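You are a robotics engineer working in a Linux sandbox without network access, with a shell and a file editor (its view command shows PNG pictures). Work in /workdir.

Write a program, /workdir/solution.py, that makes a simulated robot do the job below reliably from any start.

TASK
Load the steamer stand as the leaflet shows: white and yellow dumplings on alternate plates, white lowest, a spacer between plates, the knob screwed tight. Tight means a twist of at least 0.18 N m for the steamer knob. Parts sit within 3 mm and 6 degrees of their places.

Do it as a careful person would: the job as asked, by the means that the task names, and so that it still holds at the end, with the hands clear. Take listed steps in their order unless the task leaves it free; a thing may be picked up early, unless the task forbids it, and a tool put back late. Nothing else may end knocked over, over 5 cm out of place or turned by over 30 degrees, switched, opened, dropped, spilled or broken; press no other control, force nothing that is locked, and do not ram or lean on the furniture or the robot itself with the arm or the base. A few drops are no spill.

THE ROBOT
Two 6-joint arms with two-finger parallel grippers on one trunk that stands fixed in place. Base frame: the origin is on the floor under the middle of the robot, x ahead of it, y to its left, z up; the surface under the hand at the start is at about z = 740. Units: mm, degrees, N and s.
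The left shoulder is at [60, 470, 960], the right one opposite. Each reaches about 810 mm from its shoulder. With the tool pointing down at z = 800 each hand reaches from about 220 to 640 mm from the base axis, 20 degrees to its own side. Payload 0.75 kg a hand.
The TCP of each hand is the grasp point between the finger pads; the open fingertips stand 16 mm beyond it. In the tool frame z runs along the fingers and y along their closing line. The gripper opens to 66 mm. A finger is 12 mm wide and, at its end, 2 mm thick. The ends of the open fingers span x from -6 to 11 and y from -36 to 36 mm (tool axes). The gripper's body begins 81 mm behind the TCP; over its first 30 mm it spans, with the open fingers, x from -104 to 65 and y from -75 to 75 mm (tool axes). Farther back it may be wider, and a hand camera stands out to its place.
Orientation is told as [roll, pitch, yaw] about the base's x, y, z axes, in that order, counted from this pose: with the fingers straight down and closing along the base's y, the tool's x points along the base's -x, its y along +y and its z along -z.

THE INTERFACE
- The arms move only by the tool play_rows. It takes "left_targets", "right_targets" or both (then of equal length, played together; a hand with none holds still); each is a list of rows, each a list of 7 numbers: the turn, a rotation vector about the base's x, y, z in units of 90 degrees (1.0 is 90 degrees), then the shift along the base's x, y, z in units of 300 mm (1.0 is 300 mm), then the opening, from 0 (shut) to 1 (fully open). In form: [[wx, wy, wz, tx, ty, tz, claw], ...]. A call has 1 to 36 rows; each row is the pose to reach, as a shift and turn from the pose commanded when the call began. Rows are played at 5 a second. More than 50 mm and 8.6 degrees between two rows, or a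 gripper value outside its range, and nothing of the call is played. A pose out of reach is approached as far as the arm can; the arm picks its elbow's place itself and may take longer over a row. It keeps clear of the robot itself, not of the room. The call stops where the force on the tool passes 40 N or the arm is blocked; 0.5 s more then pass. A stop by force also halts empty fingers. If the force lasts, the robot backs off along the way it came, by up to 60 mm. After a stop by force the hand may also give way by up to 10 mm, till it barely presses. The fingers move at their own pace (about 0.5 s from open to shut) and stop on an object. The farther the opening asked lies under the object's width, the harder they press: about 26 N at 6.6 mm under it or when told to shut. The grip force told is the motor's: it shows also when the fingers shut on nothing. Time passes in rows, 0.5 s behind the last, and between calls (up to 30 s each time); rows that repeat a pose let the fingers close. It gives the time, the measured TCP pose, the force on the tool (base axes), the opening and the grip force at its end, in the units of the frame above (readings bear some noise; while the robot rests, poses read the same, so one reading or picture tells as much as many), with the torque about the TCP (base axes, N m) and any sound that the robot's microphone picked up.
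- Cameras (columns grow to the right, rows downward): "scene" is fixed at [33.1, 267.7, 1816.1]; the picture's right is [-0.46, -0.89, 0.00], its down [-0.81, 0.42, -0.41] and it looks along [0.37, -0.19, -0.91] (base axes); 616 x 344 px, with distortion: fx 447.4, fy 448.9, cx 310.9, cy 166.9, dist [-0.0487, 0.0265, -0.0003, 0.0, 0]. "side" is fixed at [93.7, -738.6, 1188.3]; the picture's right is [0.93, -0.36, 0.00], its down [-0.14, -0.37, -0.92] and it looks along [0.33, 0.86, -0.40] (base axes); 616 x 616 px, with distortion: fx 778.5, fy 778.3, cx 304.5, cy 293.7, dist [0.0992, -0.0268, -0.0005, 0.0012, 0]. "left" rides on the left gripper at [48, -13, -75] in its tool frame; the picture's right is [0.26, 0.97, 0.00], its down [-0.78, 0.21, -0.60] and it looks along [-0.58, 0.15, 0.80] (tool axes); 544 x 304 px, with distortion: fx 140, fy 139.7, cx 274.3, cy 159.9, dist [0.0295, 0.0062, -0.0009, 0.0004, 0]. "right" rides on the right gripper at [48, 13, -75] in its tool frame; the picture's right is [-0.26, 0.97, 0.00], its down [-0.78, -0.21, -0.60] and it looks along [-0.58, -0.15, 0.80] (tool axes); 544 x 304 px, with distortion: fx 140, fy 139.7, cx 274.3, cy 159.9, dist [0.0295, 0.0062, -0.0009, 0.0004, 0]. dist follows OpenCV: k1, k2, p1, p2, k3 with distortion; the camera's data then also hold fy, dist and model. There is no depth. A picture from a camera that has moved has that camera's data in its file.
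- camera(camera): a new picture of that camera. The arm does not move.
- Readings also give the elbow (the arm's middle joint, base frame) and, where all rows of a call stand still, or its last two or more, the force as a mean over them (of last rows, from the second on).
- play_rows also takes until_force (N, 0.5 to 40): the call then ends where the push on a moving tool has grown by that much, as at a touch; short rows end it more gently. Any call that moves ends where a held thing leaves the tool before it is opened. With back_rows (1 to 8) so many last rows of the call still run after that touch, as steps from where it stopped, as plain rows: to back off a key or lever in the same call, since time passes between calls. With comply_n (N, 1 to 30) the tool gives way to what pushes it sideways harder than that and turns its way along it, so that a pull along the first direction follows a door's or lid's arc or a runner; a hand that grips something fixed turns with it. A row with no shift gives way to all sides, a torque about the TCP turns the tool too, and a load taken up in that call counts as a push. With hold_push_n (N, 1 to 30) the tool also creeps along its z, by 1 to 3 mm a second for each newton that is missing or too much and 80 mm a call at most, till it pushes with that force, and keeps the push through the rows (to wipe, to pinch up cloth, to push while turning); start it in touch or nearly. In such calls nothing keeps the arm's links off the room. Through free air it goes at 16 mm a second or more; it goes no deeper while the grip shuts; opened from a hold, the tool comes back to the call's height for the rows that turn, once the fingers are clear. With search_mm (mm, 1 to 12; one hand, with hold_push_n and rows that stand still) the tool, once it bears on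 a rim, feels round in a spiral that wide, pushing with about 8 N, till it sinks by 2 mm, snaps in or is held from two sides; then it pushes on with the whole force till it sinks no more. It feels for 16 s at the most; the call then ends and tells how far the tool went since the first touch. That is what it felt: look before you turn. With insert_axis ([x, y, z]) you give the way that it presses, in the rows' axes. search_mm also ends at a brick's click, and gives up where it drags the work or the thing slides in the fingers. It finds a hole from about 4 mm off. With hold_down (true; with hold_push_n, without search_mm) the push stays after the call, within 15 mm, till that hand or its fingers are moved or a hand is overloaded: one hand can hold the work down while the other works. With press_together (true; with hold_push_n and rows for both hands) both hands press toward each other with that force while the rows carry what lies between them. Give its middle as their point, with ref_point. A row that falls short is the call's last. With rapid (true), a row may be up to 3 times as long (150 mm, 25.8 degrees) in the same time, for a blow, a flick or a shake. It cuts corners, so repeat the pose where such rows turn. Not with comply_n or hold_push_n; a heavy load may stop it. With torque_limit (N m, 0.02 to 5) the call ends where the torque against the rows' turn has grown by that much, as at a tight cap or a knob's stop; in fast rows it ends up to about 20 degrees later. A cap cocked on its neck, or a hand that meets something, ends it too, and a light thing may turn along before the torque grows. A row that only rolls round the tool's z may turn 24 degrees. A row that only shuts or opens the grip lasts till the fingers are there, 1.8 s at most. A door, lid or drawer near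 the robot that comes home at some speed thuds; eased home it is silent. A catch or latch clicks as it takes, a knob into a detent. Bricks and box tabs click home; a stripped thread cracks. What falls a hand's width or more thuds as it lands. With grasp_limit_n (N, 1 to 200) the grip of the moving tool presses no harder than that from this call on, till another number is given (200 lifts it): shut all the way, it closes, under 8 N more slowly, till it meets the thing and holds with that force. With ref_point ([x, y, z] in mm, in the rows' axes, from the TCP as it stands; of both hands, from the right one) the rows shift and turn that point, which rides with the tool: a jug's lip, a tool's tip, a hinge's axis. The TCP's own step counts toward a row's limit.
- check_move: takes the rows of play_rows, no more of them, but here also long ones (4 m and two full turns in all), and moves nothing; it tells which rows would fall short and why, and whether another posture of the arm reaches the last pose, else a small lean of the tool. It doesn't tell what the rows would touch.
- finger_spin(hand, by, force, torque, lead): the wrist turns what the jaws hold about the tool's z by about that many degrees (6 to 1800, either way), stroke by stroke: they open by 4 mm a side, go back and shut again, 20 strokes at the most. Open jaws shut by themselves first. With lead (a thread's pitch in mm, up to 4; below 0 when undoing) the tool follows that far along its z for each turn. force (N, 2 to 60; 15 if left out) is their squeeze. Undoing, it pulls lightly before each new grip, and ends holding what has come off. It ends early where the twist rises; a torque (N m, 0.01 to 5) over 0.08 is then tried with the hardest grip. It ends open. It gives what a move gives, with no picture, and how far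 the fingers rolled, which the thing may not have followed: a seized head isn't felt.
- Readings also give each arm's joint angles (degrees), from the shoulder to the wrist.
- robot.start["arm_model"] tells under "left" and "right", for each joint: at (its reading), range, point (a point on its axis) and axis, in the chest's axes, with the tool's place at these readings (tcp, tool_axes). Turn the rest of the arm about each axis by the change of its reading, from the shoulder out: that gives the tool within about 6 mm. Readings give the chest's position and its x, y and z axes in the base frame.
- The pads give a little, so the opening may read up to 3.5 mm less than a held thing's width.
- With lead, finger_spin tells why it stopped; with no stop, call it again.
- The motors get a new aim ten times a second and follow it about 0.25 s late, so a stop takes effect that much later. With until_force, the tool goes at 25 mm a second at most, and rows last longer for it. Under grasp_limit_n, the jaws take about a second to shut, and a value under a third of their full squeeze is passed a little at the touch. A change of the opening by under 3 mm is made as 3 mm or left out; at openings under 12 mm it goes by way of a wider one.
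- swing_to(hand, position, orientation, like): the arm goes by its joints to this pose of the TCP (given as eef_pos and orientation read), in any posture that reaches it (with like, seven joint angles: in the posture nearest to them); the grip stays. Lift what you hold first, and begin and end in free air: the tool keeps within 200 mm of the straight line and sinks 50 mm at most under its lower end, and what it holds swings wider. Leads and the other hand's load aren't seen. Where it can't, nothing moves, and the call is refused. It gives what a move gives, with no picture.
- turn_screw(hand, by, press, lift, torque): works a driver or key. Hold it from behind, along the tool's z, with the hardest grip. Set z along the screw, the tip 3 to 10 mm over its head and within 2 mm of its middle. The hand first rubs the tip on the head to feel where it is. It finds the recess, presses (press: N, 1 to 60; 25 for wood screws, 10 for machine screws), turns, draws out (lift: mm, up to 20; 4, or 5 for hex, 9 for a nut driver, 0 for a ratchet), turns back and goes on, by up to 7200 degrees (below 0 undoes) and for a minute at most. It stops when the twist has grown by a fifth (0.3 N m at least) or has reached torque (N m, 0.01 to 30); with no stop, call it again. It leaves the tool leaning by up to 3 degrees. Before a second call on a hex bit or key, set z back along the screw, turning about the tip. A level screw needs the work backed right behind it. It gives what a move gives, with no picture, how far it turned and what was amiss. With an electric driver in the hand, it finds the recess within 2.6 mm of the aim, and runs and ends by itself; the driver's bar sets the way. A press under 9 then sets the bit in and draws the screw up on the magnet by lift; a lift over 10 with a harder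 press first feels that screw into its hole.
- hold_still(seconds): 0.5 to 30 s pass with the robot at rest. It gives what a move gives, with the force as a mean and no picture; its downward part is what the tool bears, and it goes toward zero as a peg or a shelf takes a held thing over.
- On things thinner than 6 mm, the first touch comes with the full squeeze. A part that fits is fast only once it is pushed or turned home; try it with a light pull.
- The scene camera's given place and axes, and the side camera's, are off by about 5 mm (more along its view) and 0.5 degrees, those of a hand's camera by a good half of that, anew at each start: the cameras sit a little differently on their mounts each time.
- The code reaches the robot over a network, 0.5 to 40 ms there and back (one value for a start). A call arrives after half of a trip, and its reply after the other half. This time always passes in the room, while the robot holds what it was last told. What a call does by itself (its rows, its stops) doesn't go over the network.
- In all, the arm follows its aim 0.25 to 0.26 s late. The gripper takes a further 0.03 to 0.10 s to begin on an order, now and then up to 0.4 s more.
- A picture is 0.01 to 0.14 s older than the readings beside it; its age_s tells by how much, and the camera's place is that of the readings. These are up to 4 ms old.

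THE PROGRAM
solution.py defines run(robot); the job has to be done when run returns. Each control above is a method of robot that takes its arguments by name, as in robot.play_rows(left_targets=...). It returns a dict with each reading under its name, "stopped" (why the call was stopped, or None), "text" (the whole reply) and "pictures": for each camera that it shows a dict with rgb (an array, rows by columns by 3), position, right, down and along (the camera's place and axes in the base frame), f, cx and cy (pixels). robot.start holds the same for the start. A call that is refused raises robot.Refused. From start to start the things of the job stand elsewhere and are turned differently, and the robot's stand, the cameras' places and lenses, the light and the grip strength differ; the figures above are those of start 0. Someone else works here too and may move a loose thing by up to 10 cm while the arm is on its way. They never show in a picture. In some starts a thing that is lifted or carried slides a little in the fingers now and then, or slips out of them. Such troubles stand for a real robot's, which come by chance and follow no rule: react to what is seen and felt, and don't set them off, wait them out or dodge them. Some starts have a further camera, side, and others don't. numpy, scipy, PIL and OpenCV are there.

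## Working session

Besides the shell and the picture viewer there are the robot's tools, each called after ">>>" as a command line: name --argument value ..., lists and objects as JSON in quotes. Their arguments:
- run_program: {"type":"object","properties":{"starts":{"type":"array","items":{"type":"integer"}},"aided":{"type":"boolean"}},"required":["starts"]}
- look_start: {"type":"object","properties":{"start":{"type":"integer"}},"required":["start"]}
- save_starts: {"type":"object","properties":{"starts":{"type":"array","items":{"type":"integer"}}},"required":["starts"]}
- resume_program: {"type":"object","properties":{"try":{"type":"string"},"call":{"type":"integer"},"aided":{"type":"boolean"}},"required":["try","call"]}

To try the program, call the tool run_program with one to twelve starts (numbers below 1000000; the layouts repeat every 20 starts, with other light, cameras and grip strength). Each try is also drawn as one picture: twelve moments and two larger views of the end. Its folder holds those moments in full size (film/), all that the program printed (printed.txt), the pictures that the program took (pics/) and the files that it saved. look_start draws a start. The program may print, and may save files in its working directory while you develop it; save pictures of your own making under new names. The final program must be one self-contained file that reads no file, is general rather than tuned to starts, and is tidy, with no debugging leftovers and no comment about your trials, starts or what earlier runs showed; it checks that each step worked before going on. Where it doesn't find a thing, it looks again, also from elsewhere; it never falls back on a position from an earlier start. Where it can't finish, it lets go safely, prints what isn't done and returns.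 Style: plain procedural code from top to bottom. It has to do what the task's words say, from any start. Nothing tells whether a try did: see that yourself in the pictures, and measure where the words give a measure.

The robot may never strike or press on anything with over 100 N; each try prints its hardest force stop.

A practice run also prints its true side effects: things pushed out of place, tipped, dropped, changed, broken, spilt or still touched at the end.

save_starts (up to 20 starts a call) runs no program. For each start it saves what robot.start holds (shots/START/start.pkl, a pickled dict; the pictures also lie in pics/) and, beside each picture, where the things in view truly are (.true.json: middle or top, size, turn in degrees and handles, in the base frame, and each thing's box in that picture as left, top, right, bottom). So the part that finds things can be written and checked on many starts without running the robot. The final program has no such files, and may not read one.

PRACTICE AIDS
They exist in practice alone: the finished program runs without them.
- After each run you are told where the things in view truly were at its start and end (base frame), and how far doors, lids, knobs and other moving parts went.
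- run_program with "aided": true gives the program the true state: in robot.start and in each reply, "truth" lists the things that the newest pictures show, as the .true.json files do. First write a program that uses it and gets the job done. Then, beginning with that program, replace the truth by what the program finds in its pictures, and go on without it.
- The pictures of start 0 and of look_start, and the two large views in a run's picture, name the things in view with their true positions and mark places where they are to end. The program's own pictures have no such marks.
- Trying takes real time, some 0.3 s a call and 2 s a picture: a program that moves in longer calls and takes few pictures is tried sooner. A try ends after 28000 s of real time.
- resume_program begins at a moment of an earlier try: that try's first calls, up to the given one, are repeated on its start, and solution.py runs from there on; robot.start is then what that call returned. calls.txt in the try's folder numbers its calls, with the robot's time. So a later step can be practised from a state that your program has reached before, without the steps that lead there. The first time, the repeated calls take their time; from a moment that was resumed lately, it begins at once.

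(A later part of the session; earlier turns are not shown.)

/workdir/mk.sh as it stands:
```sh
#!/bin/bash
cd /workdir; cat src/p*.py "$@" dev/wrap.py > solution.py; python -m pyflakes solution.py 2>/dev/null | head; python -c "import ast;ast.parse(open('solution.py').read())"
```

View /workdir/v/a.png

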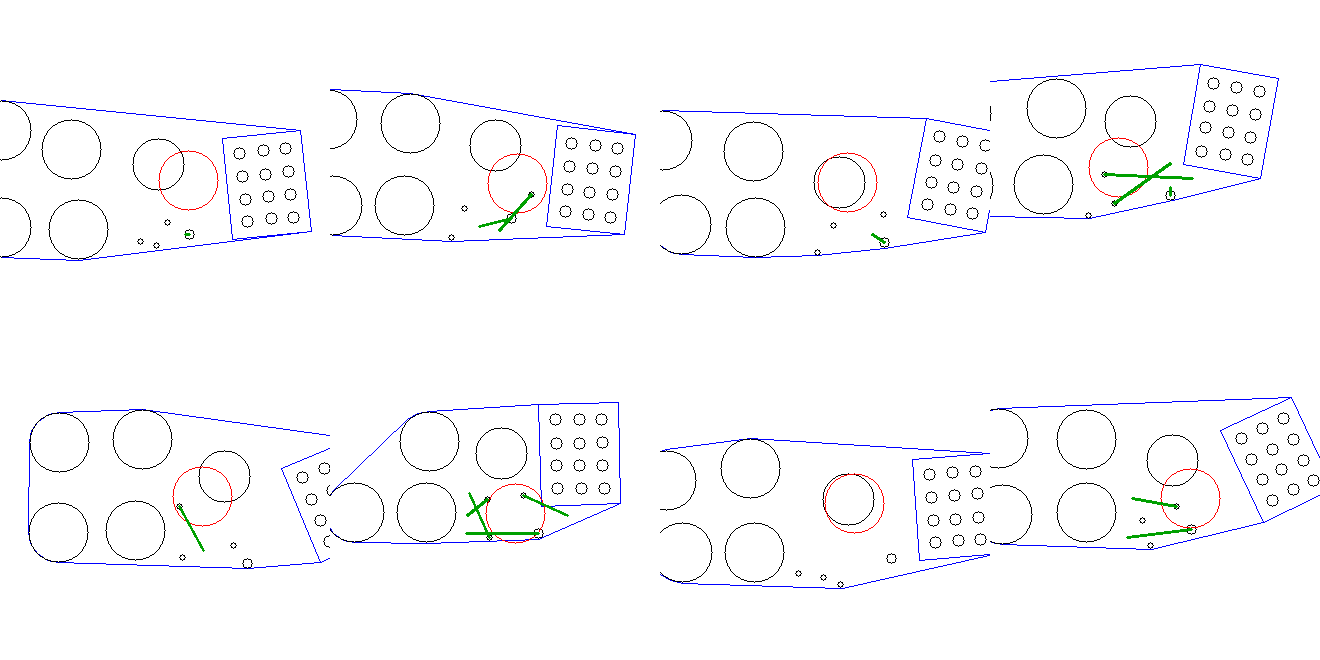

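```bash
cd /workdir && ./mk.sh && wc -l src/*.py solution.py && cat src/p0*.py src/p1*.py
```

```text
    82 src/p0_head.py
   154 src/p1_geom.py
   218 src/p2_vision.py
   208 src/p3_find.py
   129 src/p4_motion.py
   150 src/p5_plan.py
   151 src/p6_survey.py
   186 src/p7_skills.py
   263 src/p8_job.py
  1578 solution.py
  3119 total
"""Load the dumpling steamer as its leaflet shows.

The arms first calibrate themselves on the plates. Every part is then found in
a hand camera, taken, measured in the fingers, put in its place and looked at
again. Lengths are in mm, angles in degrees, poses are 4 x 4 matrices in the
base frame, and the pose of a part is that of the middle of its foot.
"""
import cv2
import numpy as np
from scipy.ndimage import map_coordinates, maximum_filter
from scipy.spatial.transform import Rotation

# The robot.
HANDS = ("left", "right")
SIDE = {"left": 1, "right": -1}
OTHER = {"left": "right", "right": "left"}
UPPER_ARM, FOREARM, WRIST_TO_TCP = 305.9, 300.0, 199.7
FULL_OPENING = 66.0
JOINT_LOW = np.array([-120, -70, 26, -165, 14, -170])
JOINT_HIGH = np.array([120, 64, 166, 165, 120, 170])
PARKED = np.array([10, -5, 105, 0, 80, -20])
SAG = np.array([0, 0.184, 0.077, 0.19, 0.3, 0])  # degrees for each N m
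DEAD_BAND = np.array([0.1, 0.5, 0.37, 0.12, 0.18, 0.09])
BAND_GROWTH = np.array([0, 0.081, 0, 0, 0, 0])
PLATFORM_EDGE, PLATFORM_TOP = 177.0, 835.0
UPRIGHT_REACH, LEANING_REACH = 550.0, 690.0  # from the shoulder, at the height of the rod's top
FIRST_REACH = 520.0  # how far ahead the hands go before the parts are found
# How far joint angles, camera mount and arm base may be off their readings.
ERROR_SPREAD = np.array([0.7, 0.7, 0.7, 4, 3, 4, 2, 2, 4, 0.4, 0.4, 0.4, 2, 2, 1, 0.3, 0.3, 0.3])
CAMERA_SIGHT = np.array([-0.5, 0.0, 0.866])
# The left gripper's rail, its carriages, the hand camera, a second camera's housing and the motor.
GRIPPER_BOXES = [((-20, -75, -103), (20, 75, -77)), ((20, -30, -103), (30, 30, -77)),
                 ((42, -25, -93), (65, -3, -71)), ((-106, -21, -150), (-30, 21, -104)),
                 ((-37, -32, -220), (30, 32, -103))]
# Sections of a finger: z, its span in x, its span in y beyond the half opening.
FINGER = [(16, (-4, 8.5), (0.5, 3)), (-12, (-14, 15), (1, 12)), (-38, (-23, 22), (2, 22)),
          (-47, (-27, 28), (2, 25)), (-58, (-27, 27), (3, 26)), (-76, (-17, 16), (3, 26))]

# The parts. A profile lists (radius, height) from the foot to the top.
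TABLE = 740.0
TRAY_FLOOR, TRAY_MARGIN = 3.6, 40.0
PLATE_FLAT, PLATE_TOP, PLATE_RADIUS = 14.0, 29.0, 75.5
WELL_OFFSET, WELL_RADIUS, WELL_FLOOR = 43.0, 26.6, 3.4
ROD_TOP = 173.0
FIRST_SEAT, PITCH, KNOB_SEAT = 9.3, 42.0, 170.0
FILLINGS = ("white", "yellow", "white", "yellow")
STAGGER = 60.0
TIGHT = 0.18  # N m
DUMPLING = [(10, 0), (14.5, 4), (16.6, 10), (16.4, 16), (12.5, 22), (5, 27), (2.5, 29), (1, 31)]
PROFILE = {
    "stand": [(66, 0), (66, 7.3), (10, 7.3), (10, 15), (4, 15), (4, 165), (3.2, 165), (3.2, ROD_TOP)],
    "spacer": [(9, 0), (9, 20)],
    "knob": [(9, 0), (9, 11), (13.5, 21), (13.5, 32.5), (12.5, 34)],
    "white": DUMPLING,
    "yellow": DUMPLING,
}
BORES = {"spacer": [(4.8, 20, 1), (4.8, 0, -1)]}
COUNT = {"plate": 4, "stand": 1, "yellow": 6, "knob": 1, "spacer": 3, "white": 6}
NAME = {**dict(zip(COUNT, COUNT)), "white": "white dumpling", "yellow": "yellow dumpling"}
MIDDLE = {"plate": PLATE_FLAT, "stand": 6, "yellow": 13, "white": 13, "spacer": 10, "knob": 26}
RADIUS = {"plate": PLATE_RADIUS, "stand": 66, "yellow": 17, "white": 17, "spacer": 9, "knob": 13.5}
FLAT = ("plate", "stand")
SOFT = ("white", "yellow")
GOLDEN = ("spacer", "yellow")
WEIGHT = {"stand": 6.4, "plate": 1.5}
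GRIP_WIDTH = {"plate": 18, "stand": 8, "yellow": 33, "white": 33, "spacer": 18, "knob": 27}
TIP_HEIGHT = {"plate": 16.5, "stand": 140, "yellow": 7.5, "white": 7.5, "spacer": 4, "knob": 14}
SQUEEZE = {"yellow": 3.5, "white": 3.5}
TILTS = np.array([-50, -40, -30, -20, -10, 0, 10, 20, 30, 37, 42, 47, 55])
YAWS = np.arange(0, 360, 10)
HOVER = 45.0
STAND_ROOM = 112.0
KNOB_GRIP, KNOB_PRESS, STROKE_END = 195.0, 9.0, 155.0
# Views over a hand's half of the table: x, y, turn of the hand and its tilt.
SWEEP = [(400, 60, 20, 30), (380, 200, 70, 30), (380, 380, 120, 15), (380, 200, 180, 0),
         (350, 30, 230, 15), (400, 100, 290, 30), (430, 350, 340, 30)]
UP = np.array([0.0, 0.0, 1.0])

# What is known at the moment: the robot, its arms, the calibration, the parts.
STATE = {}


# ---------------------------------------------------------------- geometry

def require(condition, complaint):
    if not condition:
        raise RuntimeError(complaint)


def turn(vector):
    return Rotation.from_rotvec(np.array(vector, float), degrees=True).as_matrix()


def turn_vector(matrix):
    return Rotation.from_matrix(matrix).as_rotvec(degrees=True)


def about(axis, angle):
    """Rotation matrices about the x (0), y (1) or z (2) axis."""
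    angle = np.radians(angle)
    i, j = (axis + 1) % 3, (axis + 2) % 3
    matrix = np.zeros(np.shape(angle) + (3, 3))
    matrix[..., axis, axis] = 1
    matrix[..., i, i] = matrix[..., j, j] = np.cos(angle)
    matrix[..., j, i] = np.sin(angle)
    matrix[..., i, j] = -np.sin(angle)
    return matrix


def frame(position, rotation=np.eye(3)):
    position = np.asarray(position, float)
    pose = np.zeros(np.broadcast_shapes(position.shape[:-1], rotation.shape[:-2]) + (4, 4))
    pose[..., :3, :3] = rotation
    pose[..., :3, 3] = position
    pose[..., 3, 3] = 1
    return pose


def apply(pose, points):
    return np.asarray(points, float) @ pose[:3, :3].T + pose[:3, 3]


def shifted(pose, shift):
    return frame(pose[..., :3, 3] + shift, pose[..., :3, :3])


def nudged(pose, change):
    """The pose shifted by change[:3] and turned about its origin by change[3:6]."""
    return frame(pose[:3, 3] + change[:3], turn(change[3:6]) @ pose[:3, :3])


def length(vectors):
    return np.linalg.norm(vectors, axis=-1)


def unit(vectors):
    return vectors / (length(vectors)[..., None] + 1e-12)


def bearing(vector):
    return np.degrees(np.arctan2(vector[..., 1], vector[..., 0]))


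def toward(angle):
    return about(2, angle)[..., 0]


def wrapped(angle, period=360):
    return (angle + period / 2) % period - period / 2


def lean(pose):
    return np.degrees(np.arccos(np.clip(pose[2, 2], -1, 1)))


def apart(pose, other):
    """Level distance between two poses."""
    return length(pose[..., :2, 3] - other[..., :2, 3])


def grid(reach, step):
    """A square of level shifts, as rows by columns by 3."""
    ticks = np.arange(-(reach // step), reach // step + 1) * step
    return np.stack(np.meshgrid(ticks, ticks, [0.0], indexing="ij"), -1)[:, :, 0]


# -------------------------------------------------------------- kinematics

def shoulder(hand):
    return np.array([60.0, 470.0 * SIDE[hand], 960.0])


def elbow(hand, joints):
    upper_arm = about(2, -SIDE[hand] * joints[..., 0]) @ about(1, joints[..., 1] - 78.75)
    return shoulder(hand) + UPPER_ARM * upper_arm[..., 0]


def forward(hand, joints):
    """The tool pose that the robot reads at these joint angles."""
    side = SIDE[hand]
    forearm = about(2, -side * joints[..., 0]) @ about(1, joints[..., 1] + joints[..., 2] - 90)
    tool = (forearm @ about(0, -side * joints[..., 3]) @ about(1, joints[..., 4])
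            @ about(0, -side * joints[..., 5]) @ about(1, 90))
    wrist = elbow(hand, joints) + FOREARM * forearm[..., 0]
    return frame(wrist + WRIST_TO_TCP * tool[..., 2], tool)


def inverse(hand, pose):
    """Joint angles for a read tool pose; out of reach, the elbow comes out straight."""
    wrist = pose[..., :3, 3] - WRIST_TO_TCP * pose[..., :3, 2] - shoulder(hand)
    span = length(wrist)
    rise = np.degrees(np.arcsin(wrist[..., 2] / span))
    excess = UPPER_ARM ** 2 - FOREARM ** 2
    upper = rise + np.degrees(np.arccos(np.clip((span + excess / span) / 2 / UPPER_ARM, -1, 1)))
    lower = rise - np.degrees(np.arccos(np.clip((span - excess / span) / 2 / FOREARM, -1, 1)))
    rest = about(1, lower) @ about(2, -bearing(wrist)) @ pose[..., :3, :3] @ about(1, -90)
    twist = np.degrees(np.arctan2(rest[..., 1, 0], -rest[..., 2, 0]))
    bend = np.degrees(np.arccos(np.clip(rest[..., 0, 0], -1, 1)))
    roll = np.degrees(np.arctan2(rest[..., 0, 1], rest[..., 0, 2]))
    side = SIDE[hand]
    return np.stack([-side * bearing(wrist), 78.75 - upper, 11.25 + upper - lower,
                     -side * twist, bend, -side * roll], -1)


def base_error(hand, errors):
    return nudged(frame(shoulder(hand)), errors[12:18]) @ frame(-shoulder(hand))


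def tool_pose(hand, joints=None):
    """Where the tool truly is, at these joint readings or at the present ones."""
    errors = STATE[hand]["errors"]
    joints = STATE[hand]["joints"] if joints is None else joints
    return base_error(hand, errors) @ forward(hand, joints + errors[:6])


def joints_for(hand, pose):
    """The joint readings at which the tool truly has this pose."""
    errors = STATE[hand]["errors"]
    return inverse(hand, np.linalg.inv(base_error(hand, errors)) @ pose) - errors[:6]


def joint_margin(joints):
    return np.minimum(joints - JOINT_LOW, JOINT_HIGH - joints).min(-1)


def attitude(heading, tilt):
    """Tool axes with the camera's side facing heading and the fingers leaning that way."""
    return about(2, heading) @ about(1, -np.asarray(tilt)) @ about(0, 180)


def camera_pose(view, errors):
    """Where a hand's camera truly was. The errors are those of joints, mount and arm base."""
    mount = view["mount"] @ nudged(np.eye(4), errors[6:12])
    return base_error(view["hand"], errors) @ forward(view["hand"], view["joints"] + errors[:6]) @ mount
```

```bash
cd /workdir && cat src/p2*.py
```

```text
# ---------------------------------------------------------------- pictures

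def look(hand):
    """A new picture from a hand, with its camera's data and the channels that parts are found in."""
    arm = STATE[hand]
    picture = STATE["robot"].camera(camera=hand)["pictures"][hand]
    axes = np.array([picture["right"], picture["down"], picture["along"]], float).T
    read = frame(picture["position"], turn(turn_vector(axes)))
    arm["mounts"].append(np.linalg.inv(forward(hand, arm["joints"])) @ read)
    mount = np.median(arm["mounts"][:9], axis=0)
    mount[:3, :3] = turn(turn_vector(mount[:3, :3]))
    rgb = np.asarray(picture["rgb"], np.float32)
    view = {"hand": hand, "mount": mount, "joints": inverse(hand, read @ np.linalg.inv(mount)),
            "focal": np.array([picture["f"], picture.get("fy", picture["f"])], float),
            "centre": np.array([picture["cx"], picture["cy"]], float) - 0.5,
            "distortion": np.array(picture.get("dist", np.zeros(5)), float),
            "free": np.pad(np.ones(np.subtract(rgb.shape[:2], 4), np.float32), 2)}
    view["pose"] = camera_pose(view, arm["errors"])
    hide_fingers(view)
    brightness = rgb.mean(2)
    plain = rgb[(brightness > 50) & (rgb.max(2) < 240) & (np.ptp(rgb, axis=2) < 0.35 * brightness)]
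    if len(plain) > 100:
        rgb = rgb / np.median(plain / plain.mean(1, keepdims=True), axis=0)
    view["grey"] = cv2.GaussianBlur(brightness, (0, 0), 0.6)
    gold = np.minimum(rgb[..., 0], 2.5 * rgb[..., 1] - rgb[..., 0]) - rgb[..., 2]
    view["gold"] = cv2.GaussianBlur(gold, (0, 0), 0.6)
    view["gain"] = 8 / np.sqrt(cv2.GaussianBlur(brightness, (0, 0), 2.0) + 5)
    return view


def project(view, points):
    local = (np.asarray(points, float) - view["pose"][:3, 3]) @ view["pose"][:3, :3]
    x, y = np.moveaxis(local[..., :2] / np.maximum(local[..., 2:], 1.0), -1, 0)
    k1, k2, p1, p2, k3 = view["distortion"]
    r2 = np.minimum(x * x + y * y, 6.0)
    gain = 1 + r2 * (k1 + r2 * (k2 + r2 * k3)) + np.clip(2 * (p1 * y + p2 * x), -0.1, 0.1)
    return np.stack([x * gain + p2 * r2, y * gain + p1 * r2], -1) * view["focal"] + view["centre"]


def sample(image, pixels):
    return map_coordinates(image, [pixels[..., 1], pixels[..., 0]], order=1)


def hide(view, points):
    """Leave the outline of these points out of all searches in this view."""
    pixels = np.clip(project(view, points), -3000, 3000).round().astype(np.int32)
    hull = cv2.convexHull(pixels)
    cv2.fillConvexPoly(view["free"], hull, 0)
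    cv2.polylines(view["free"], [hull], True, 0, 2)


def finger_corners(opening):
    """The corners of the fingers in the tool frame: finger by section by corner."""
    return np.array([[[(x, side * (opening / 2 + y), z) for x in xs for y in ys] for z, xs, ys in FINGER]
                     for side in (-1, 1)])


def hide_fingers(view):
    hand = view["hand"]
    for finger in apply(tool_pose(hand, view["joints"]), finger_corners(STATE[hand]["width"])):
        for lower, upper in zip(finger, finger[1:]):
            hide(view, np.vstack([lower, upper]))


# ------------------------------------------------------ outlines of the parts

def ring(centre, radius, count):
    """Points of a level circle: rows of place, tangent and outward direction."""
    out = toward(np.arange(count) * 360 / count)
    return np.stack([np.add(centre, radius * out), np.cross(UP, out), out], 1)


def well_centres():
    return WELL_OFFSET * toward(np.array([0, 120, 240]))


def steam_holes():
    return np.array([radius * toward(middle + aside) + PLATE_FLAT * UP for middle in (60, 180, 300)
                     for radius, aside in ((48, 0), (61, -8), (61, 8))])


def silhouette(profile, eye):
    """The visible outline of a turned solid, seen from eye in the solid's own frame."""
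    corners = np.array([(0, profile[0][1]), *profile, (0, profile[-1][1])], float)
    normals = unit(np.diff(corners, axis=0)[:, ::-1] * [1, -1])
    pieces = []
    for i in range(1, len(corners) - 1):
        radius, height = corners[i]
        points = ring(height * UP, radius, int(np.clip(4 * radius, 20, 72)))
        sight = eye - points[:, 0]
        sight = np.stack([(sight * points[:, 2]).sum(1), sight[:, 2]], 1)
        pieces.append(points[(sight @ normals[i - 1] > 0) != (sight @ normals[i] > 0)])
        if normals[i, 0] < 0.05:
            continue
        cosine = (radius + (height - eye[2]) * normals[i, 1] / normals[i, 0]) / (length(eye[:2]) + 1e-6)
        if abs(cosine) < 1:
            for sign in (-1, 1):
                out = toward(bearing(eye) + sign * np.degrees(np.arccos(cosine)))
                start, end = [r * out + h * UP for r, h in corners[i:i + 2]]
                count = int(round(length(np.cross(end - start, unit(eye - start))) / 1.5))
                line = [[start + (end - start) * (k + 0.5) / count, unit(end - start), out]
                        for k in range(count)]
                pieces.append(np.reshape(line, (-1, 3, 3)))
    points = np.concatenate(pieces)
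    steps = np.arange(1.5, 30, 1.5)[:, None, None]
    ray = points[:, 0] + steps * unit(eye - points[:, 0])
    inside = np.interp(ray[..., 2], corners[1:-1, 1], corners[1:-1, 0], 0, 0) - length(ray[..., :2])
    return points[inside.max(0) < 0.15]


def outline(kind, pose, view):
    """Points on the edges that a part shows: places, pixels and outward normals in the picture."""
    if kind == "plate":
        points = np.concatenate([ring((PLATE_FLAT - 0.8) * UP, PLATE_RADIUS, 36)]
                                + [ring(c + PLATE_FLAT * UP, WELL_RADIUS, 30) for c in well_centres()])
    else:
        eye = apply(np.linalg.inv(pose), view["pose"][:3, 3])
        bores = [ring(height * UP, -radius, 36) for radius, height, facing in BORES.get(kind, [])
                 if facing * unit(eye - height * UP)[2] > 0.4]
        points = np.concatenate([silhouette(PROFILE[kind], eye)] + bores)
    places = apply(pose, points[:, 0])
    pixels = project(view, places)
    along = project(view, places + 0.1 * points[:, 1] @ pose[:3, :3].T) - pixels
    out = project(view, places + 0.1 * points[:, 2] @ pose[:3, :3].T) - pixels
    normals = unit(along[:, ::-1] * [1, -1])
    return places, pixels, normals * np.where((normals * out).sum(1) < 0, -1, 1)[:, None]


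def edge_strength(view, kind, pixels, normals):
    """How sharply the picture changes across these points, in the way that this kind would."""
    image = view["gold" if kind in GOLDEN else "grey"]
    step = sample(image, pixels - 0.7 * normals) - sample(image, pixels + 0.7 * normals)
    return step if kind in GOLDEN else -step if kind == "knob" else abs(step)


def match(view, kind, pose, shifts, most=70):
    """From 0 to 1, how well the picture shows the part's outline at each of these shifts."""
    places, _, normals = outline(kind, pose, view)
    keep = np.unique(np.linspace(0, len(places) - 1, most).astype(int))
    pixels = project(view, places[keep] + shifts[..., None, :])
    across = np.maximum(edge_strength(view, kind, pixels, normals[keep]), 0)
    along = edge_strength(view, kind, pixels, normals[keep, ::-1] * [1, -1])
    free = sample(view["free"], pixels)
    noise = (5.0 if kind in (*GOLDEN, "knob") else 2.5) / (sample(view["gain"], pixels) + 0.01)
    votes = free * (across ** 2 - along ** 2) / (across ** 2 + along ** 2 + noise ** 2)
    return votes.sum(-1) / np.maximum(free.sum(-1), 0.55 * len(keep))


def pixel_slopes(view, places, origin):
    """How the pixels of these points move as their part shifts and turns: n by 2 by 6."""
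    moves = np.concatenate([np.broadcast_to(np.eye(3)[:, None], (3,) + places.shape),
                            np.radians(np.cross(np.eye(3)[:, None], places - origin))])
    return np.moveaxis(project(view, places + 0.01 * moves) - project(view, places), 0, -1) / 0.01


def edge_offsets(view, kind, pose, reach):
    """Equations from the edges found within reach of the outline, and how many were sought."""
    places, pixels, normals = outline(kind, pose, view)
    steps = np.arange(-reach, reach + 0.01, 0.1)
    probes = pixels[:, None] + steps[:, None] * normals[:, None]
    strength = edge_strength(view, kind, probes, normals[:, None])
    strength *= sample(view["gain"], pixels)[:, None]
    strength = cv2.GaussianBlur(strength, (13, 1), 3, borderType=cv2.BORDER_REPLICATE)
    peaks = np.zeros_like(strength)
    middle = strength[:, 1:-1]
    peaks[:, 1:-1] = middle * (middle >= strength[:, :-2]) * (middle >= strength[:, 2:])
    peaks *= (sample(view["free"], probes) > 0.99) * (1 - 0.6 * (steps / reach) ** 2)
    sought = sample(view["free"], pixels) > 0.99
    found = sought & (peaks.max(1) > 2.5)
    slopes = np.einsum("ni,nij->nj", normals, pixel_slopes(view, places, pose[:3, 3]))
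    weights = np.minimum(peaks.max(1) / 10, 1)
    rows = np.c_[slopes, np.ones(len(places)), steps[peaks.argmax(1)], weights]
    return rows[found], sought.sum()


def hole_offsets(view, pose, reach):
    """Equations from a plate's steam holes."""
    if "spots" not in view:
        view["spots"] = (cv2.GaussianBlur(view["grey"], (0, 0), 2.0) - view["grey"]) * view["gain"]
    places = apply(pose, steam_holes())
    shifts = grid(reach + 0.5, 0.25)[..., :2].reshape(-1, 2)
    rows = []
    for pixel, slopes in zip(project(view, places), pixel_slopes(view, places, pose[:3, 3])):
        depth = sample(view["spots"], pixel + shifts)
        if depth.max() < 3 or sample(view["free"], pixel + shifts).min() < 0.99:
            continue
        core = np.maximum(depth - 0.6 * depth.max(), 0)
        core *= length(shifts - shifts[depth.argmax()]) < 2
        rows.append(np.c_[slopes, np.zeros(2), core @ shifts / core.sum(), np.full(2, 6.0)])
    return np.reshape(rows, (-1, 9))


def fit(views, kind, guess, spread, reaches=(3, 2, 1.5, 1.5)):
    """Fit a part's outline to the views; spread tells how far the guess may be off (6 values).

    Gives the pose, the share of the outline that was met, the number of points
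    sought and the information matrix of the pose.
    """
    prior = np.diag(1 / (np.append(spread, 0.3) + 1e-4) ** 2)
    change = np.zeros(7)
    for reach in reaches:
        pose = nudged(guess, change)
        found = [edge_offsets(view, kind, pose, reach) for view in views]
        edges = np.concatenate([rows for rows, _ in found])
        holes = [hole_offsets(view, pose, reach) for view in views if kind == "plate"]
        rows = np.concatenate([edges] + holes)
        slopes, offsets = rows[:, :7], rows[:, 7] + rows[:, :6] @ change[:6]
        for scale in (reach, reach / 2, reach / 3, reach / 4):
            weights = 2 * rows[:, 8] / (1 + ((offsets - slopes @ change) / scale) ** 2)
            information = slopes.T @ (slopes * weights[:, None])
            change = np.linalg.solve(information + prior, slopes.T @ (weights * offsets))
    sought = sum(count for _, count in found)
    met = (abs(offsets - slopes @ change)[:len(edges)] < 0.7).sum()
    swell = np.outer(information[6, :6], information[6, :6]) / (information + prior)[6, 6]
    return {"kind": kind, "pose": nudged(guess, change), "share": met / max(sought, 12),
            "sought": sought, "information": information[:6, :6] - swell}
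```

```bash
cd /workdir && cat src/p3*.py src/p4*.py
```

```text
# ----------------------------------------------------------- finding parts

def middle(part):
    return apply(part["pose"], MIDDLE[part["kind"]] * UP)


def round_filter(image, step, inner, outer, turns=0):
    """The mean of a top view over a ring; with turns, weighted by the direction round it."""
    shifts = grid(outer + step, step)
    kernel = np.clip(np.minimum(length(shifts) - inner, outer - length(shifts)) / step + 0.5, 0, 1)
    kernel = kernel / kernel.sum() * np.exp(1j * turns * np.radians(bearing(shifts)))
    return sum(cv2.filter2D(half(image).astype(np.float32), -1, half(kernel).astype(np.float32))
               for half in ((np.real, np.imag) if turns else (np.real,)))


def likely_spots(view, kind, centre, reach, count):
    """The places round centre, at its height, that look most like this kind from above."""
    step = 2.0
    places = centre + grid(reach + RADIUS[kind] + 20, step)
    pixels = project(view, places)
    free = sample(view["free"], pixels) * (unit(view["pose"][:3, 3] - places)[..., 2] > 0.5)
    top = sample(view["gold" if kind in GOLDEN else "grey"], pixels)
    yaws = np.zeros(top.shape)
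    if kind in GOLDEN or kind == "knob":
        top = -np.log(top + 10) if kind == "knob" else top / (sample(view["grey"], pixels) + 40)
        inner, outer = [round_filter(top * free, step, *band) / (round_filter(free, step, *band) + 1e-3)
                        for band in ((-2, 0.85 * RADIUS[kind]), (RADIUS[kind] + 7, RADIUS[kind] + 15))]
        score = (inner - outer) * (round_filter(free, step, -2, RADIUS[kind] + 10) > 0.6)
    else:
        along_x, along_y = np.gradient(cv2.GaussianBlur(top, (0, 0), 0.6))
        slope = (along_x + 1j * along_y) * sample(view["gain"], pixels)
        edges = cv2.erode(free, np.ones((3, 3))) * slope ** 2 / (abs(slope) ** 2 + 2)
        score = round_filter(edges, step, RADIUS[kind] - 2, RADIUS[kind] + 3, 2)
    if kind == "plate":
        wells = round_filter(edges, step, WELL_RADIUS - 2, WELL_RADIUS + 2, 2)
        turned = [sum(np.roll(wells, tuple(-np.round(c[:2] / step).astype(int)), (0, 1))
                      for c in well_centres() @ about(2, yaw).T) for yaw in range(0, 120, 4)]
        score, yaws = (score + np.max(turned, 0)) / 4, 4.0 * np.argmax(turned, 0)
    peaks = (score == maximum_filter(score, int(RADIUS[kind]) | 1)) & (score > 0.13)
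    peaks &= abs(places - centre).max(-1) <= reach
    order = np.argsort(-score[peaks])[:count]
    return list(zip(places[peaks][order], yaws[peaks][order]))


def resting_poses(kind, place, yaw):
    """The ways in which a part whose middle would stand at this place may rest."""
    foot = place - MIDDLE[kind] * UP
    poses = [frame(foot, about(2, yaw))]
    if kind == "knob":
        poses.append(frame(foot + PROFILE[kind][-1][1] * UP, about(1, 180)))
    if kind in ("knob", "spacer"):
        for heading in range(0, 360 if kind == "knob" else 180, 20):
            end = foot + RADIUS[kind] * UP - 0.55 * PROFILE[kind][-1][1] * toward(heading)
            poses.append(frame(end, about(2, heading) @ about(1, 90)))
    return poses


def right_colour(view, part):
    patch = project(view, middle(part) + grid(6, 3))
    grey = sample(view["grey"], patch).mean()
    golden = sample(view["gold"], patch).mean() > 0.17 * (grey + 40)
    dark = grey < 0.55 * np.median(view["grey"][::4, ::4][view["free"][::4, ::4] > 0])
    return golden == (part["kind"] in GOLDEN) and not (dark and part["kind"] == "white")


def best_fit(views, kind, poses, reach, height_spread=0.3):
    """Search round each of these poses and fit the best ones; gives a fit with its score."""
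    pixel = length(views[0]["pose"][:3, 3] - poses[0][:3, 3]) / views[0]["focal"][0]
    shifts = grid(reach, np.clip(pixel, 1.0, 1.5)).reshape(-1, 3)
    scores = np.array([sum(match(view, kind, pose, shifts) for view in views) for pose in poses])
    fits = []
    for k in {0, *np.argsort(-scores.max(1))[:3]}:
        yaw_spread = 8 if kind == "plate" or lean(poses[k]) > 45 else 0
        found = fit(views, kind, shifted(poses[k], shifts[scores[k].argmax()]),
                    [4, 4, height_spread, 0, 0, yaw_spread], (2, 1.5, 1.5))
        found["score"] = np.mean([match(view, kind, found["pose"], np.zeros(3), 200) for view in views])
        fits.append(found)
    return max(fits, key=lambda found: found["score"] + 0.3 * found["share"])


def detect(view, kind, floor=TABLE):
    """Parts of one kind that rest at about this height below the camera."""
    floor = max(floor, TABLE + TRAY_FLOOR * (kind in SOFT))
    centre = np.r_[view["pose"][:2, 3], floor + MIDDLE[kind]]
    parts = []
    for place, yaw in likely_spots(view, kind, centre, 350, COUNT[kind] + 2):
        found = best_fit([view], kind, resting_poses(kind, place, yaw), 9 if kind == "knob" else 6)
        if found["score"] > 0.35 and right_colour(view, found):
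            parts.append(dict(found, place=place, sight=middle(found) - view["pose"][:3, 3]))
    return parts




def masked(view, parts):
    view = dict(view, free=view["free"].copy())
    for part in parts:
        points = apply(part["pose"], part_points(part))
        if part["kind"] == "stand":
            hide(view, points[length(part_points(part)[:, :2]) < 6])
            points = points[part_points(part)[:, 2] < 16]
        hide(view, points)
    return view


def uncovered(view, part):
    """The view without what stands in front of this part."""
    eye, spot = view["pose"][:3, 3], middle(part)
    in_front = []
    for other in STATE["parts"]:
        if part["kind"] in FLAT:
            nearer = middle(other)[2] > spot[2] + 1
        elif other["kind"] in FLAT:
            nearer = other["pose"][2, 3] > spot[2] - 5
        else:
            nearer = length(middle(other) - eye) < length(spot - eye)
        if nearer and other is not part:
            in_front.append(other)
    return masked(view, in_front)


def shown(view, part):
    """The share of a part's outline that the view can show."""
    steep = unit(view["pose"][:3, 3] - middle(part))[2] > 0.4
    return steep * sample(view["free"], outline(part["kind"], part["pose"], view)[1]).mean()


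def best_views(views, part, most=3):
    chosen = []
    for view in sorted(views, key=lambda view: length(view["pose"][:3, 3] - middle(part))):
        if len(chosen) < most and shown(view, part) > 0.6 and shown(uncovered(view, part), part) > 0.5:
            chosen.append(uncovered(view, part))
    return chosen


def known(*kinds):
    return [part for part in STATE["parts"] if part["kind"] in kinds]


def forget(part):
    STATE["parts"] = [other for other in STATE["parts"] if other is not part]


def placed(*kinds):
    return sorted((part for part in known(*kinds) if part["placed"]), key=lambda part: part["pose"][2, 3])


def deck():
    """The topmost plate on the stand, or the stand while it is bare."""
    return (known("stand") + placed("plate"))[-1]


def next_seat(kind, yaws):
    """Where the next part of this kind comes to rest on the rod."""
    level = FIRST_SEAT + PITCH * len(placed(kind))
    height = {"plate": level, "spacer": level + PLATE_TOP, "knob": KNOB_SEAT}[kind]
    return frame(np.r_[deck()["pose"][:2, 3], TABLE + height], about(2, yaws))


def overlap(part, other):
    if (part["kind"] in FLAT) != (other["kind"] in FLAT):
        return apart(part["pose"], other["pose"]) < 15
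    return length(middle(part) - middle(other)) < 0.8 * (RADIUS[part["kind"]] + RADIUS[other["kind"]])


def find(views, kind, strayed=False):
    """Add missing parts of this kind, as far as two or more views agree on them.

    A part that has strayed is also sought on top of the others.
    """
    covers = [part for part in STATE["parts"] if not (strayed and part["kind"] in FLAT)]
    floors = [TABLE, TABLE + 14, deck()["pose"][2, 3] + 8] if strayed else [TABLE]
    candidates = [part for view in views for floor in floors for part in detect(masked(view, covers), kind, floor)]
    tried, fits = [], []
    for part in sorted(candidates, key=lambda part: -part["score"]):
        if any(length(middle(part) - middle(other)) < 7 for other in tried):
            continue
        tried.append(part)
        chosen = best_views(views, part, 4)
        if len(chosen) > 1:
            places = [part["place"] + part["sight"] * rise / part["sight"][2] for rise in (0, -6, 6)[:1 + 2 * strayed]]
            poses = [pose for place in places for pose in resting_poses(kind, place, bearing(part["pose"][:3, 0]))]
            fits.append(best_fit(chosen, kind, poses, 7, 4 if strayed else 0.3))
    fits.sort(key=lambda part: -part["score"])
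    print("  find", kind, ' '.join('(%d,%d,%d)%.2f%s'%(*middle(p),p['score'],'L'*int(lean(p['pose'])>20)) for p in fits[:COUNT[kind]+2]))  # DEBUG
    for part in fits:
        if missing(kind) and part["score"] > 0.45 and not any(overlap(part, other) for other in STATE["parts"]):
            STATE["parts"].append({"kind": kind, "pose": part["pose"], "placed": False})


def missing(kind):
    return COUNT[kind] - len(known(kind))


def locate(part, views, reach=8):
    """Measure a resting part anew; all that is on the stand moves with its top plate."""
    yaws = [0, -5, 5, -10, 10, -15, 15, -20, 20] if part["kind"] == "plate" else [0]
    views = [uncovered(view, part) for view in views]
    found = best_fit(views, part["kind"], part["pose"] @ frame([0, 0, 0], about(2, yaws)), reach)
    print("  locate", len(LOG) - 1, views[0]["hand"], part["kind"], found["pose"][:3, 3], (found["pose"] - part["pose"])[:2, 3], "yaw %.1f score %.2f share %.2f" % (bearing(found["pose"][:3, 0]), found["score"], found["share"]))  # DEBUG
    if found["score"] + 0.3 * found["share"] < 0.53 or part["kind"] in SOFT and not right_colour(views[0], found):
        return False
    shift = (found["pose"] - part["pose"])[:3, 3] * [1, 1, 0]
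    moved = known("stand") + placed(*COUNT) if part["placed"] and part is deck() else [part]
    for other in moved:
        other["pose"] = shifted(other["pose"], shift)
    part["pose"][:3, :3] = found["pose"][:3, :3]
    return True


# ------------------------------------------------------------------ motion

def note(reply):
    for hand in HANDS:
        axes = Rotation.from_euler("xyz", reply[hand + "_orientation"], degrees=True).as_matrix()
        STATE[hand]["joints"] = inverse(hand, frame(reply[hand + "_eef_pos"], axes @ about(1, 180)))
        STATE[hand]["width"] = reply[hand + "_grip_width"]
    return reply


def commanded(hand, joints, slack, load):
    """The pose to command for these joint angles: it leads them by the sag and the friction.

    Slack runs from -1 to 1 and tells for each joint which way it moved last.
    """
    load = np.asarray(load, float)
    forearm = about(1, joints[..., 1] + joints[..., 2] - 90) @ about(0, joints[..., 3])
    lever = (0.79 + 0.28 * load[..., None]) * (forearm @ about(1, joints[..., 4]))[..., 0]
    torques = np.zeros(joints.shape)
    torques[..., 3:5] = np.einsum("...i,...ij->...j", np.cross(UP, lever), forearm[..., :2])
    torques[..., 2] = lever[..., 0] + (3.87 + 0.42 * load) * forearm[..., 0, 0]
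    torques[..., 1] = torques[..., 2] + (6.58 + 0.43 * load) * toward(joints[..., 1] - 78.75)[..., 0]
    return forward(hand, joints - SAG * torques + slack * (DEAD_BAND + BAND_GROWTH * abs(torques)))


def play(hand, path, **options):
    """Play a path of joint angles, one row each."""
    arm = STATE[hand]
    for first in range(0, len(path), 36):
        piece = np.vstack([arm["expected"], path[first:first + 36]])
        poses, slack = commands_along(hand, piece)
        rows = np.c_[turn_vector(poses[1:, :3, :3] @ poses[0, :3, :3].T) / 90,
                     (poses[1:, :3, 3] - poses[0, :3, 3]) / 300,
                     np.full(len(piece) - 1, arm["opening"] / FULL_OPENING)]
        reply = note(STATE["robot"].play_rows(**{hand + "_targets": rows.tolist()}, **options))
        arm.update(expected=piece[-1], slack=slack, borne=arm["load"])
        if reply["stopped"]:
            arm.update(expected=arm["joints"], slack=np.zeros(6))
        part = arm["holds"]
        if part:
            part["pose"] = tool_pose(hand) @ arm["grip"]
            if arm["width"] < 0.55 * GRIP_WIDTH[part["kind"]]:
                arm.update(holds=None, load=0.0)
                forget(part)
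                raise RuntimeError(f"the {NAME[part['kind']]} slipped out of the fingers")
        require(not reply["stopped"], reply["stopped"])
    return reply


def commands_along(hand, path):
    slack = [STATE[hand]["slack"]]
    for move in np.diff(path, axis=0):
        slack.append(np.clip(slack[-1] + move / 0.04, -1, 1))
    loads = np.linspace(STATE[hand]["borne"], STATE[hand]["load"], len(path))
    return commanded(hand, path, np.array(slack), loads), slack[-1]


def follow(hand, route, pace, free=True):
    """Ease along a route of joint angles; pace is the longest step of a row.

    In free air, what the arm falls short by is made good in its next move.
    """
    arm = STATE[hand]
    for count in range(2, 300):
        steps = np.minimum(np.arange(count) + 0.5, 1.5)
        shares = np.cumsum(np.r_[0, np.minimum(steps, steps[::-1])])
        path = np.stack([np.interp(shares / shares[-1], np.linspace(0, 1, len(route)), joint)
                         for joint in np.transpose(route)], 1)
        poses = commands_along(hand, path)[0]
        turns = length(turn_vector(poses[1:, :3, :3] @ poses[:-1, :3, :3].transpose(0, 2, 1)))
        shifts = length(np.diff(poses[:, :3, 3], axis=0))
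        strides = length(np.diff(forward(hand, path)[:, :3, 3], axis=0))
        if strides.max() < pace and shifts.max() < 49 and turns.max() < 8.4:
            break
    play(hand, np.vstack([path[1:], path[-1]]))
    if free:
        miss = length(tool_pose(hand)[:3, 3] - tool_pose(hand, arm["expected"])[:3, 3])
        arm["expected"] = arm["expected"] + np.clip(miss / 4, 0.4, 0.9) * (arm["joints"] - arm["expected"])


def swing(hand, joints, pace=42):
    follow(hand, [STATE[hand]["expected"], joints], pace)


def glide(hand, pose, pace=18, free=True):
    """Move the tool straight to this pose. Gives by how much it stands off it."""
    start = tool_pose(hand, STATE[hand]["expected"])
    shares = np.linspace(0, 1, 25)[1:, None]
    axes = turn(shares * turn_vector(pose[:3, :3] @ start[:3, :3].T)) @ start[:3, :3]
    route = joints_for(hand, frame(start[:3, 3] + shares * (pose[:3, 3] - start[:3, 3]), axes))
    route = np.unwrap(np.vstack([STATE[hand]["expected"], route]), period=360, axis=0)
    follow(hand, route, pace, free)
    return tool_pose(hand)[:3, 3] - pose[:3, 3]


def descend(hand, pose, heights, tolerance=1.3):
    """Come down on a pose in stages, each of which corrects the one before."""
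    for height in heights:
        for _ in range(4):
            miss = glide(hand, shifted(pose, height * UP))
            if length(miss * [1, 1, 0.6]) < tolerance + 0.15 * (height - heights[-1]):
                break
        require(length(miss) < 5, "the hand is held up on its way down")


def roll(hand, angle):
    """Turn the tool about its own axis, clockwise as it looks. Gives the twist against it."""
    for share in np.full(int(abs(angle) / 165) + 1, angle / (int(abs(angle) / 165) + 1)):
        steps = np.linspace(0, share, int(abs(share) / 22) + 3)[1:]
        reply = play(hand, STATE[hand]["expected"] - SIDE[hand] * np.outer(steps, np.eye(6)[5]))
    return -forward(hand, STATE[hand]["joints"])[:3, 2] @ reply[hand + "_ft_torque"]


def set_opening(hand, opening, rows=2, **options):
    STATE[hand]["opening"] = float(np.clip(opening, 0, FULL_OPENING))
    play(hand, np.tile(STATE[hand]["expected"], (rows, 1)), **options)


def begin(robot):
    STATE.clear()
    STATE.update(robot=robot, parts=[], far=FIRST_REACH, twists=[], screwed=0.0)
    for hand in HANDS:
        STATE[hand] = {"errors": np.zeros(18), "mounts": [], "slack": np.zeros(6), "holds": None,
                       "opening": FULL_OPENING, "load": 0.0, "borne": 0.0}
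    note(robot.start)
    for hand in HANDS:
        STATE[hand]["expected"] = STATE[hand]["joints"]
```

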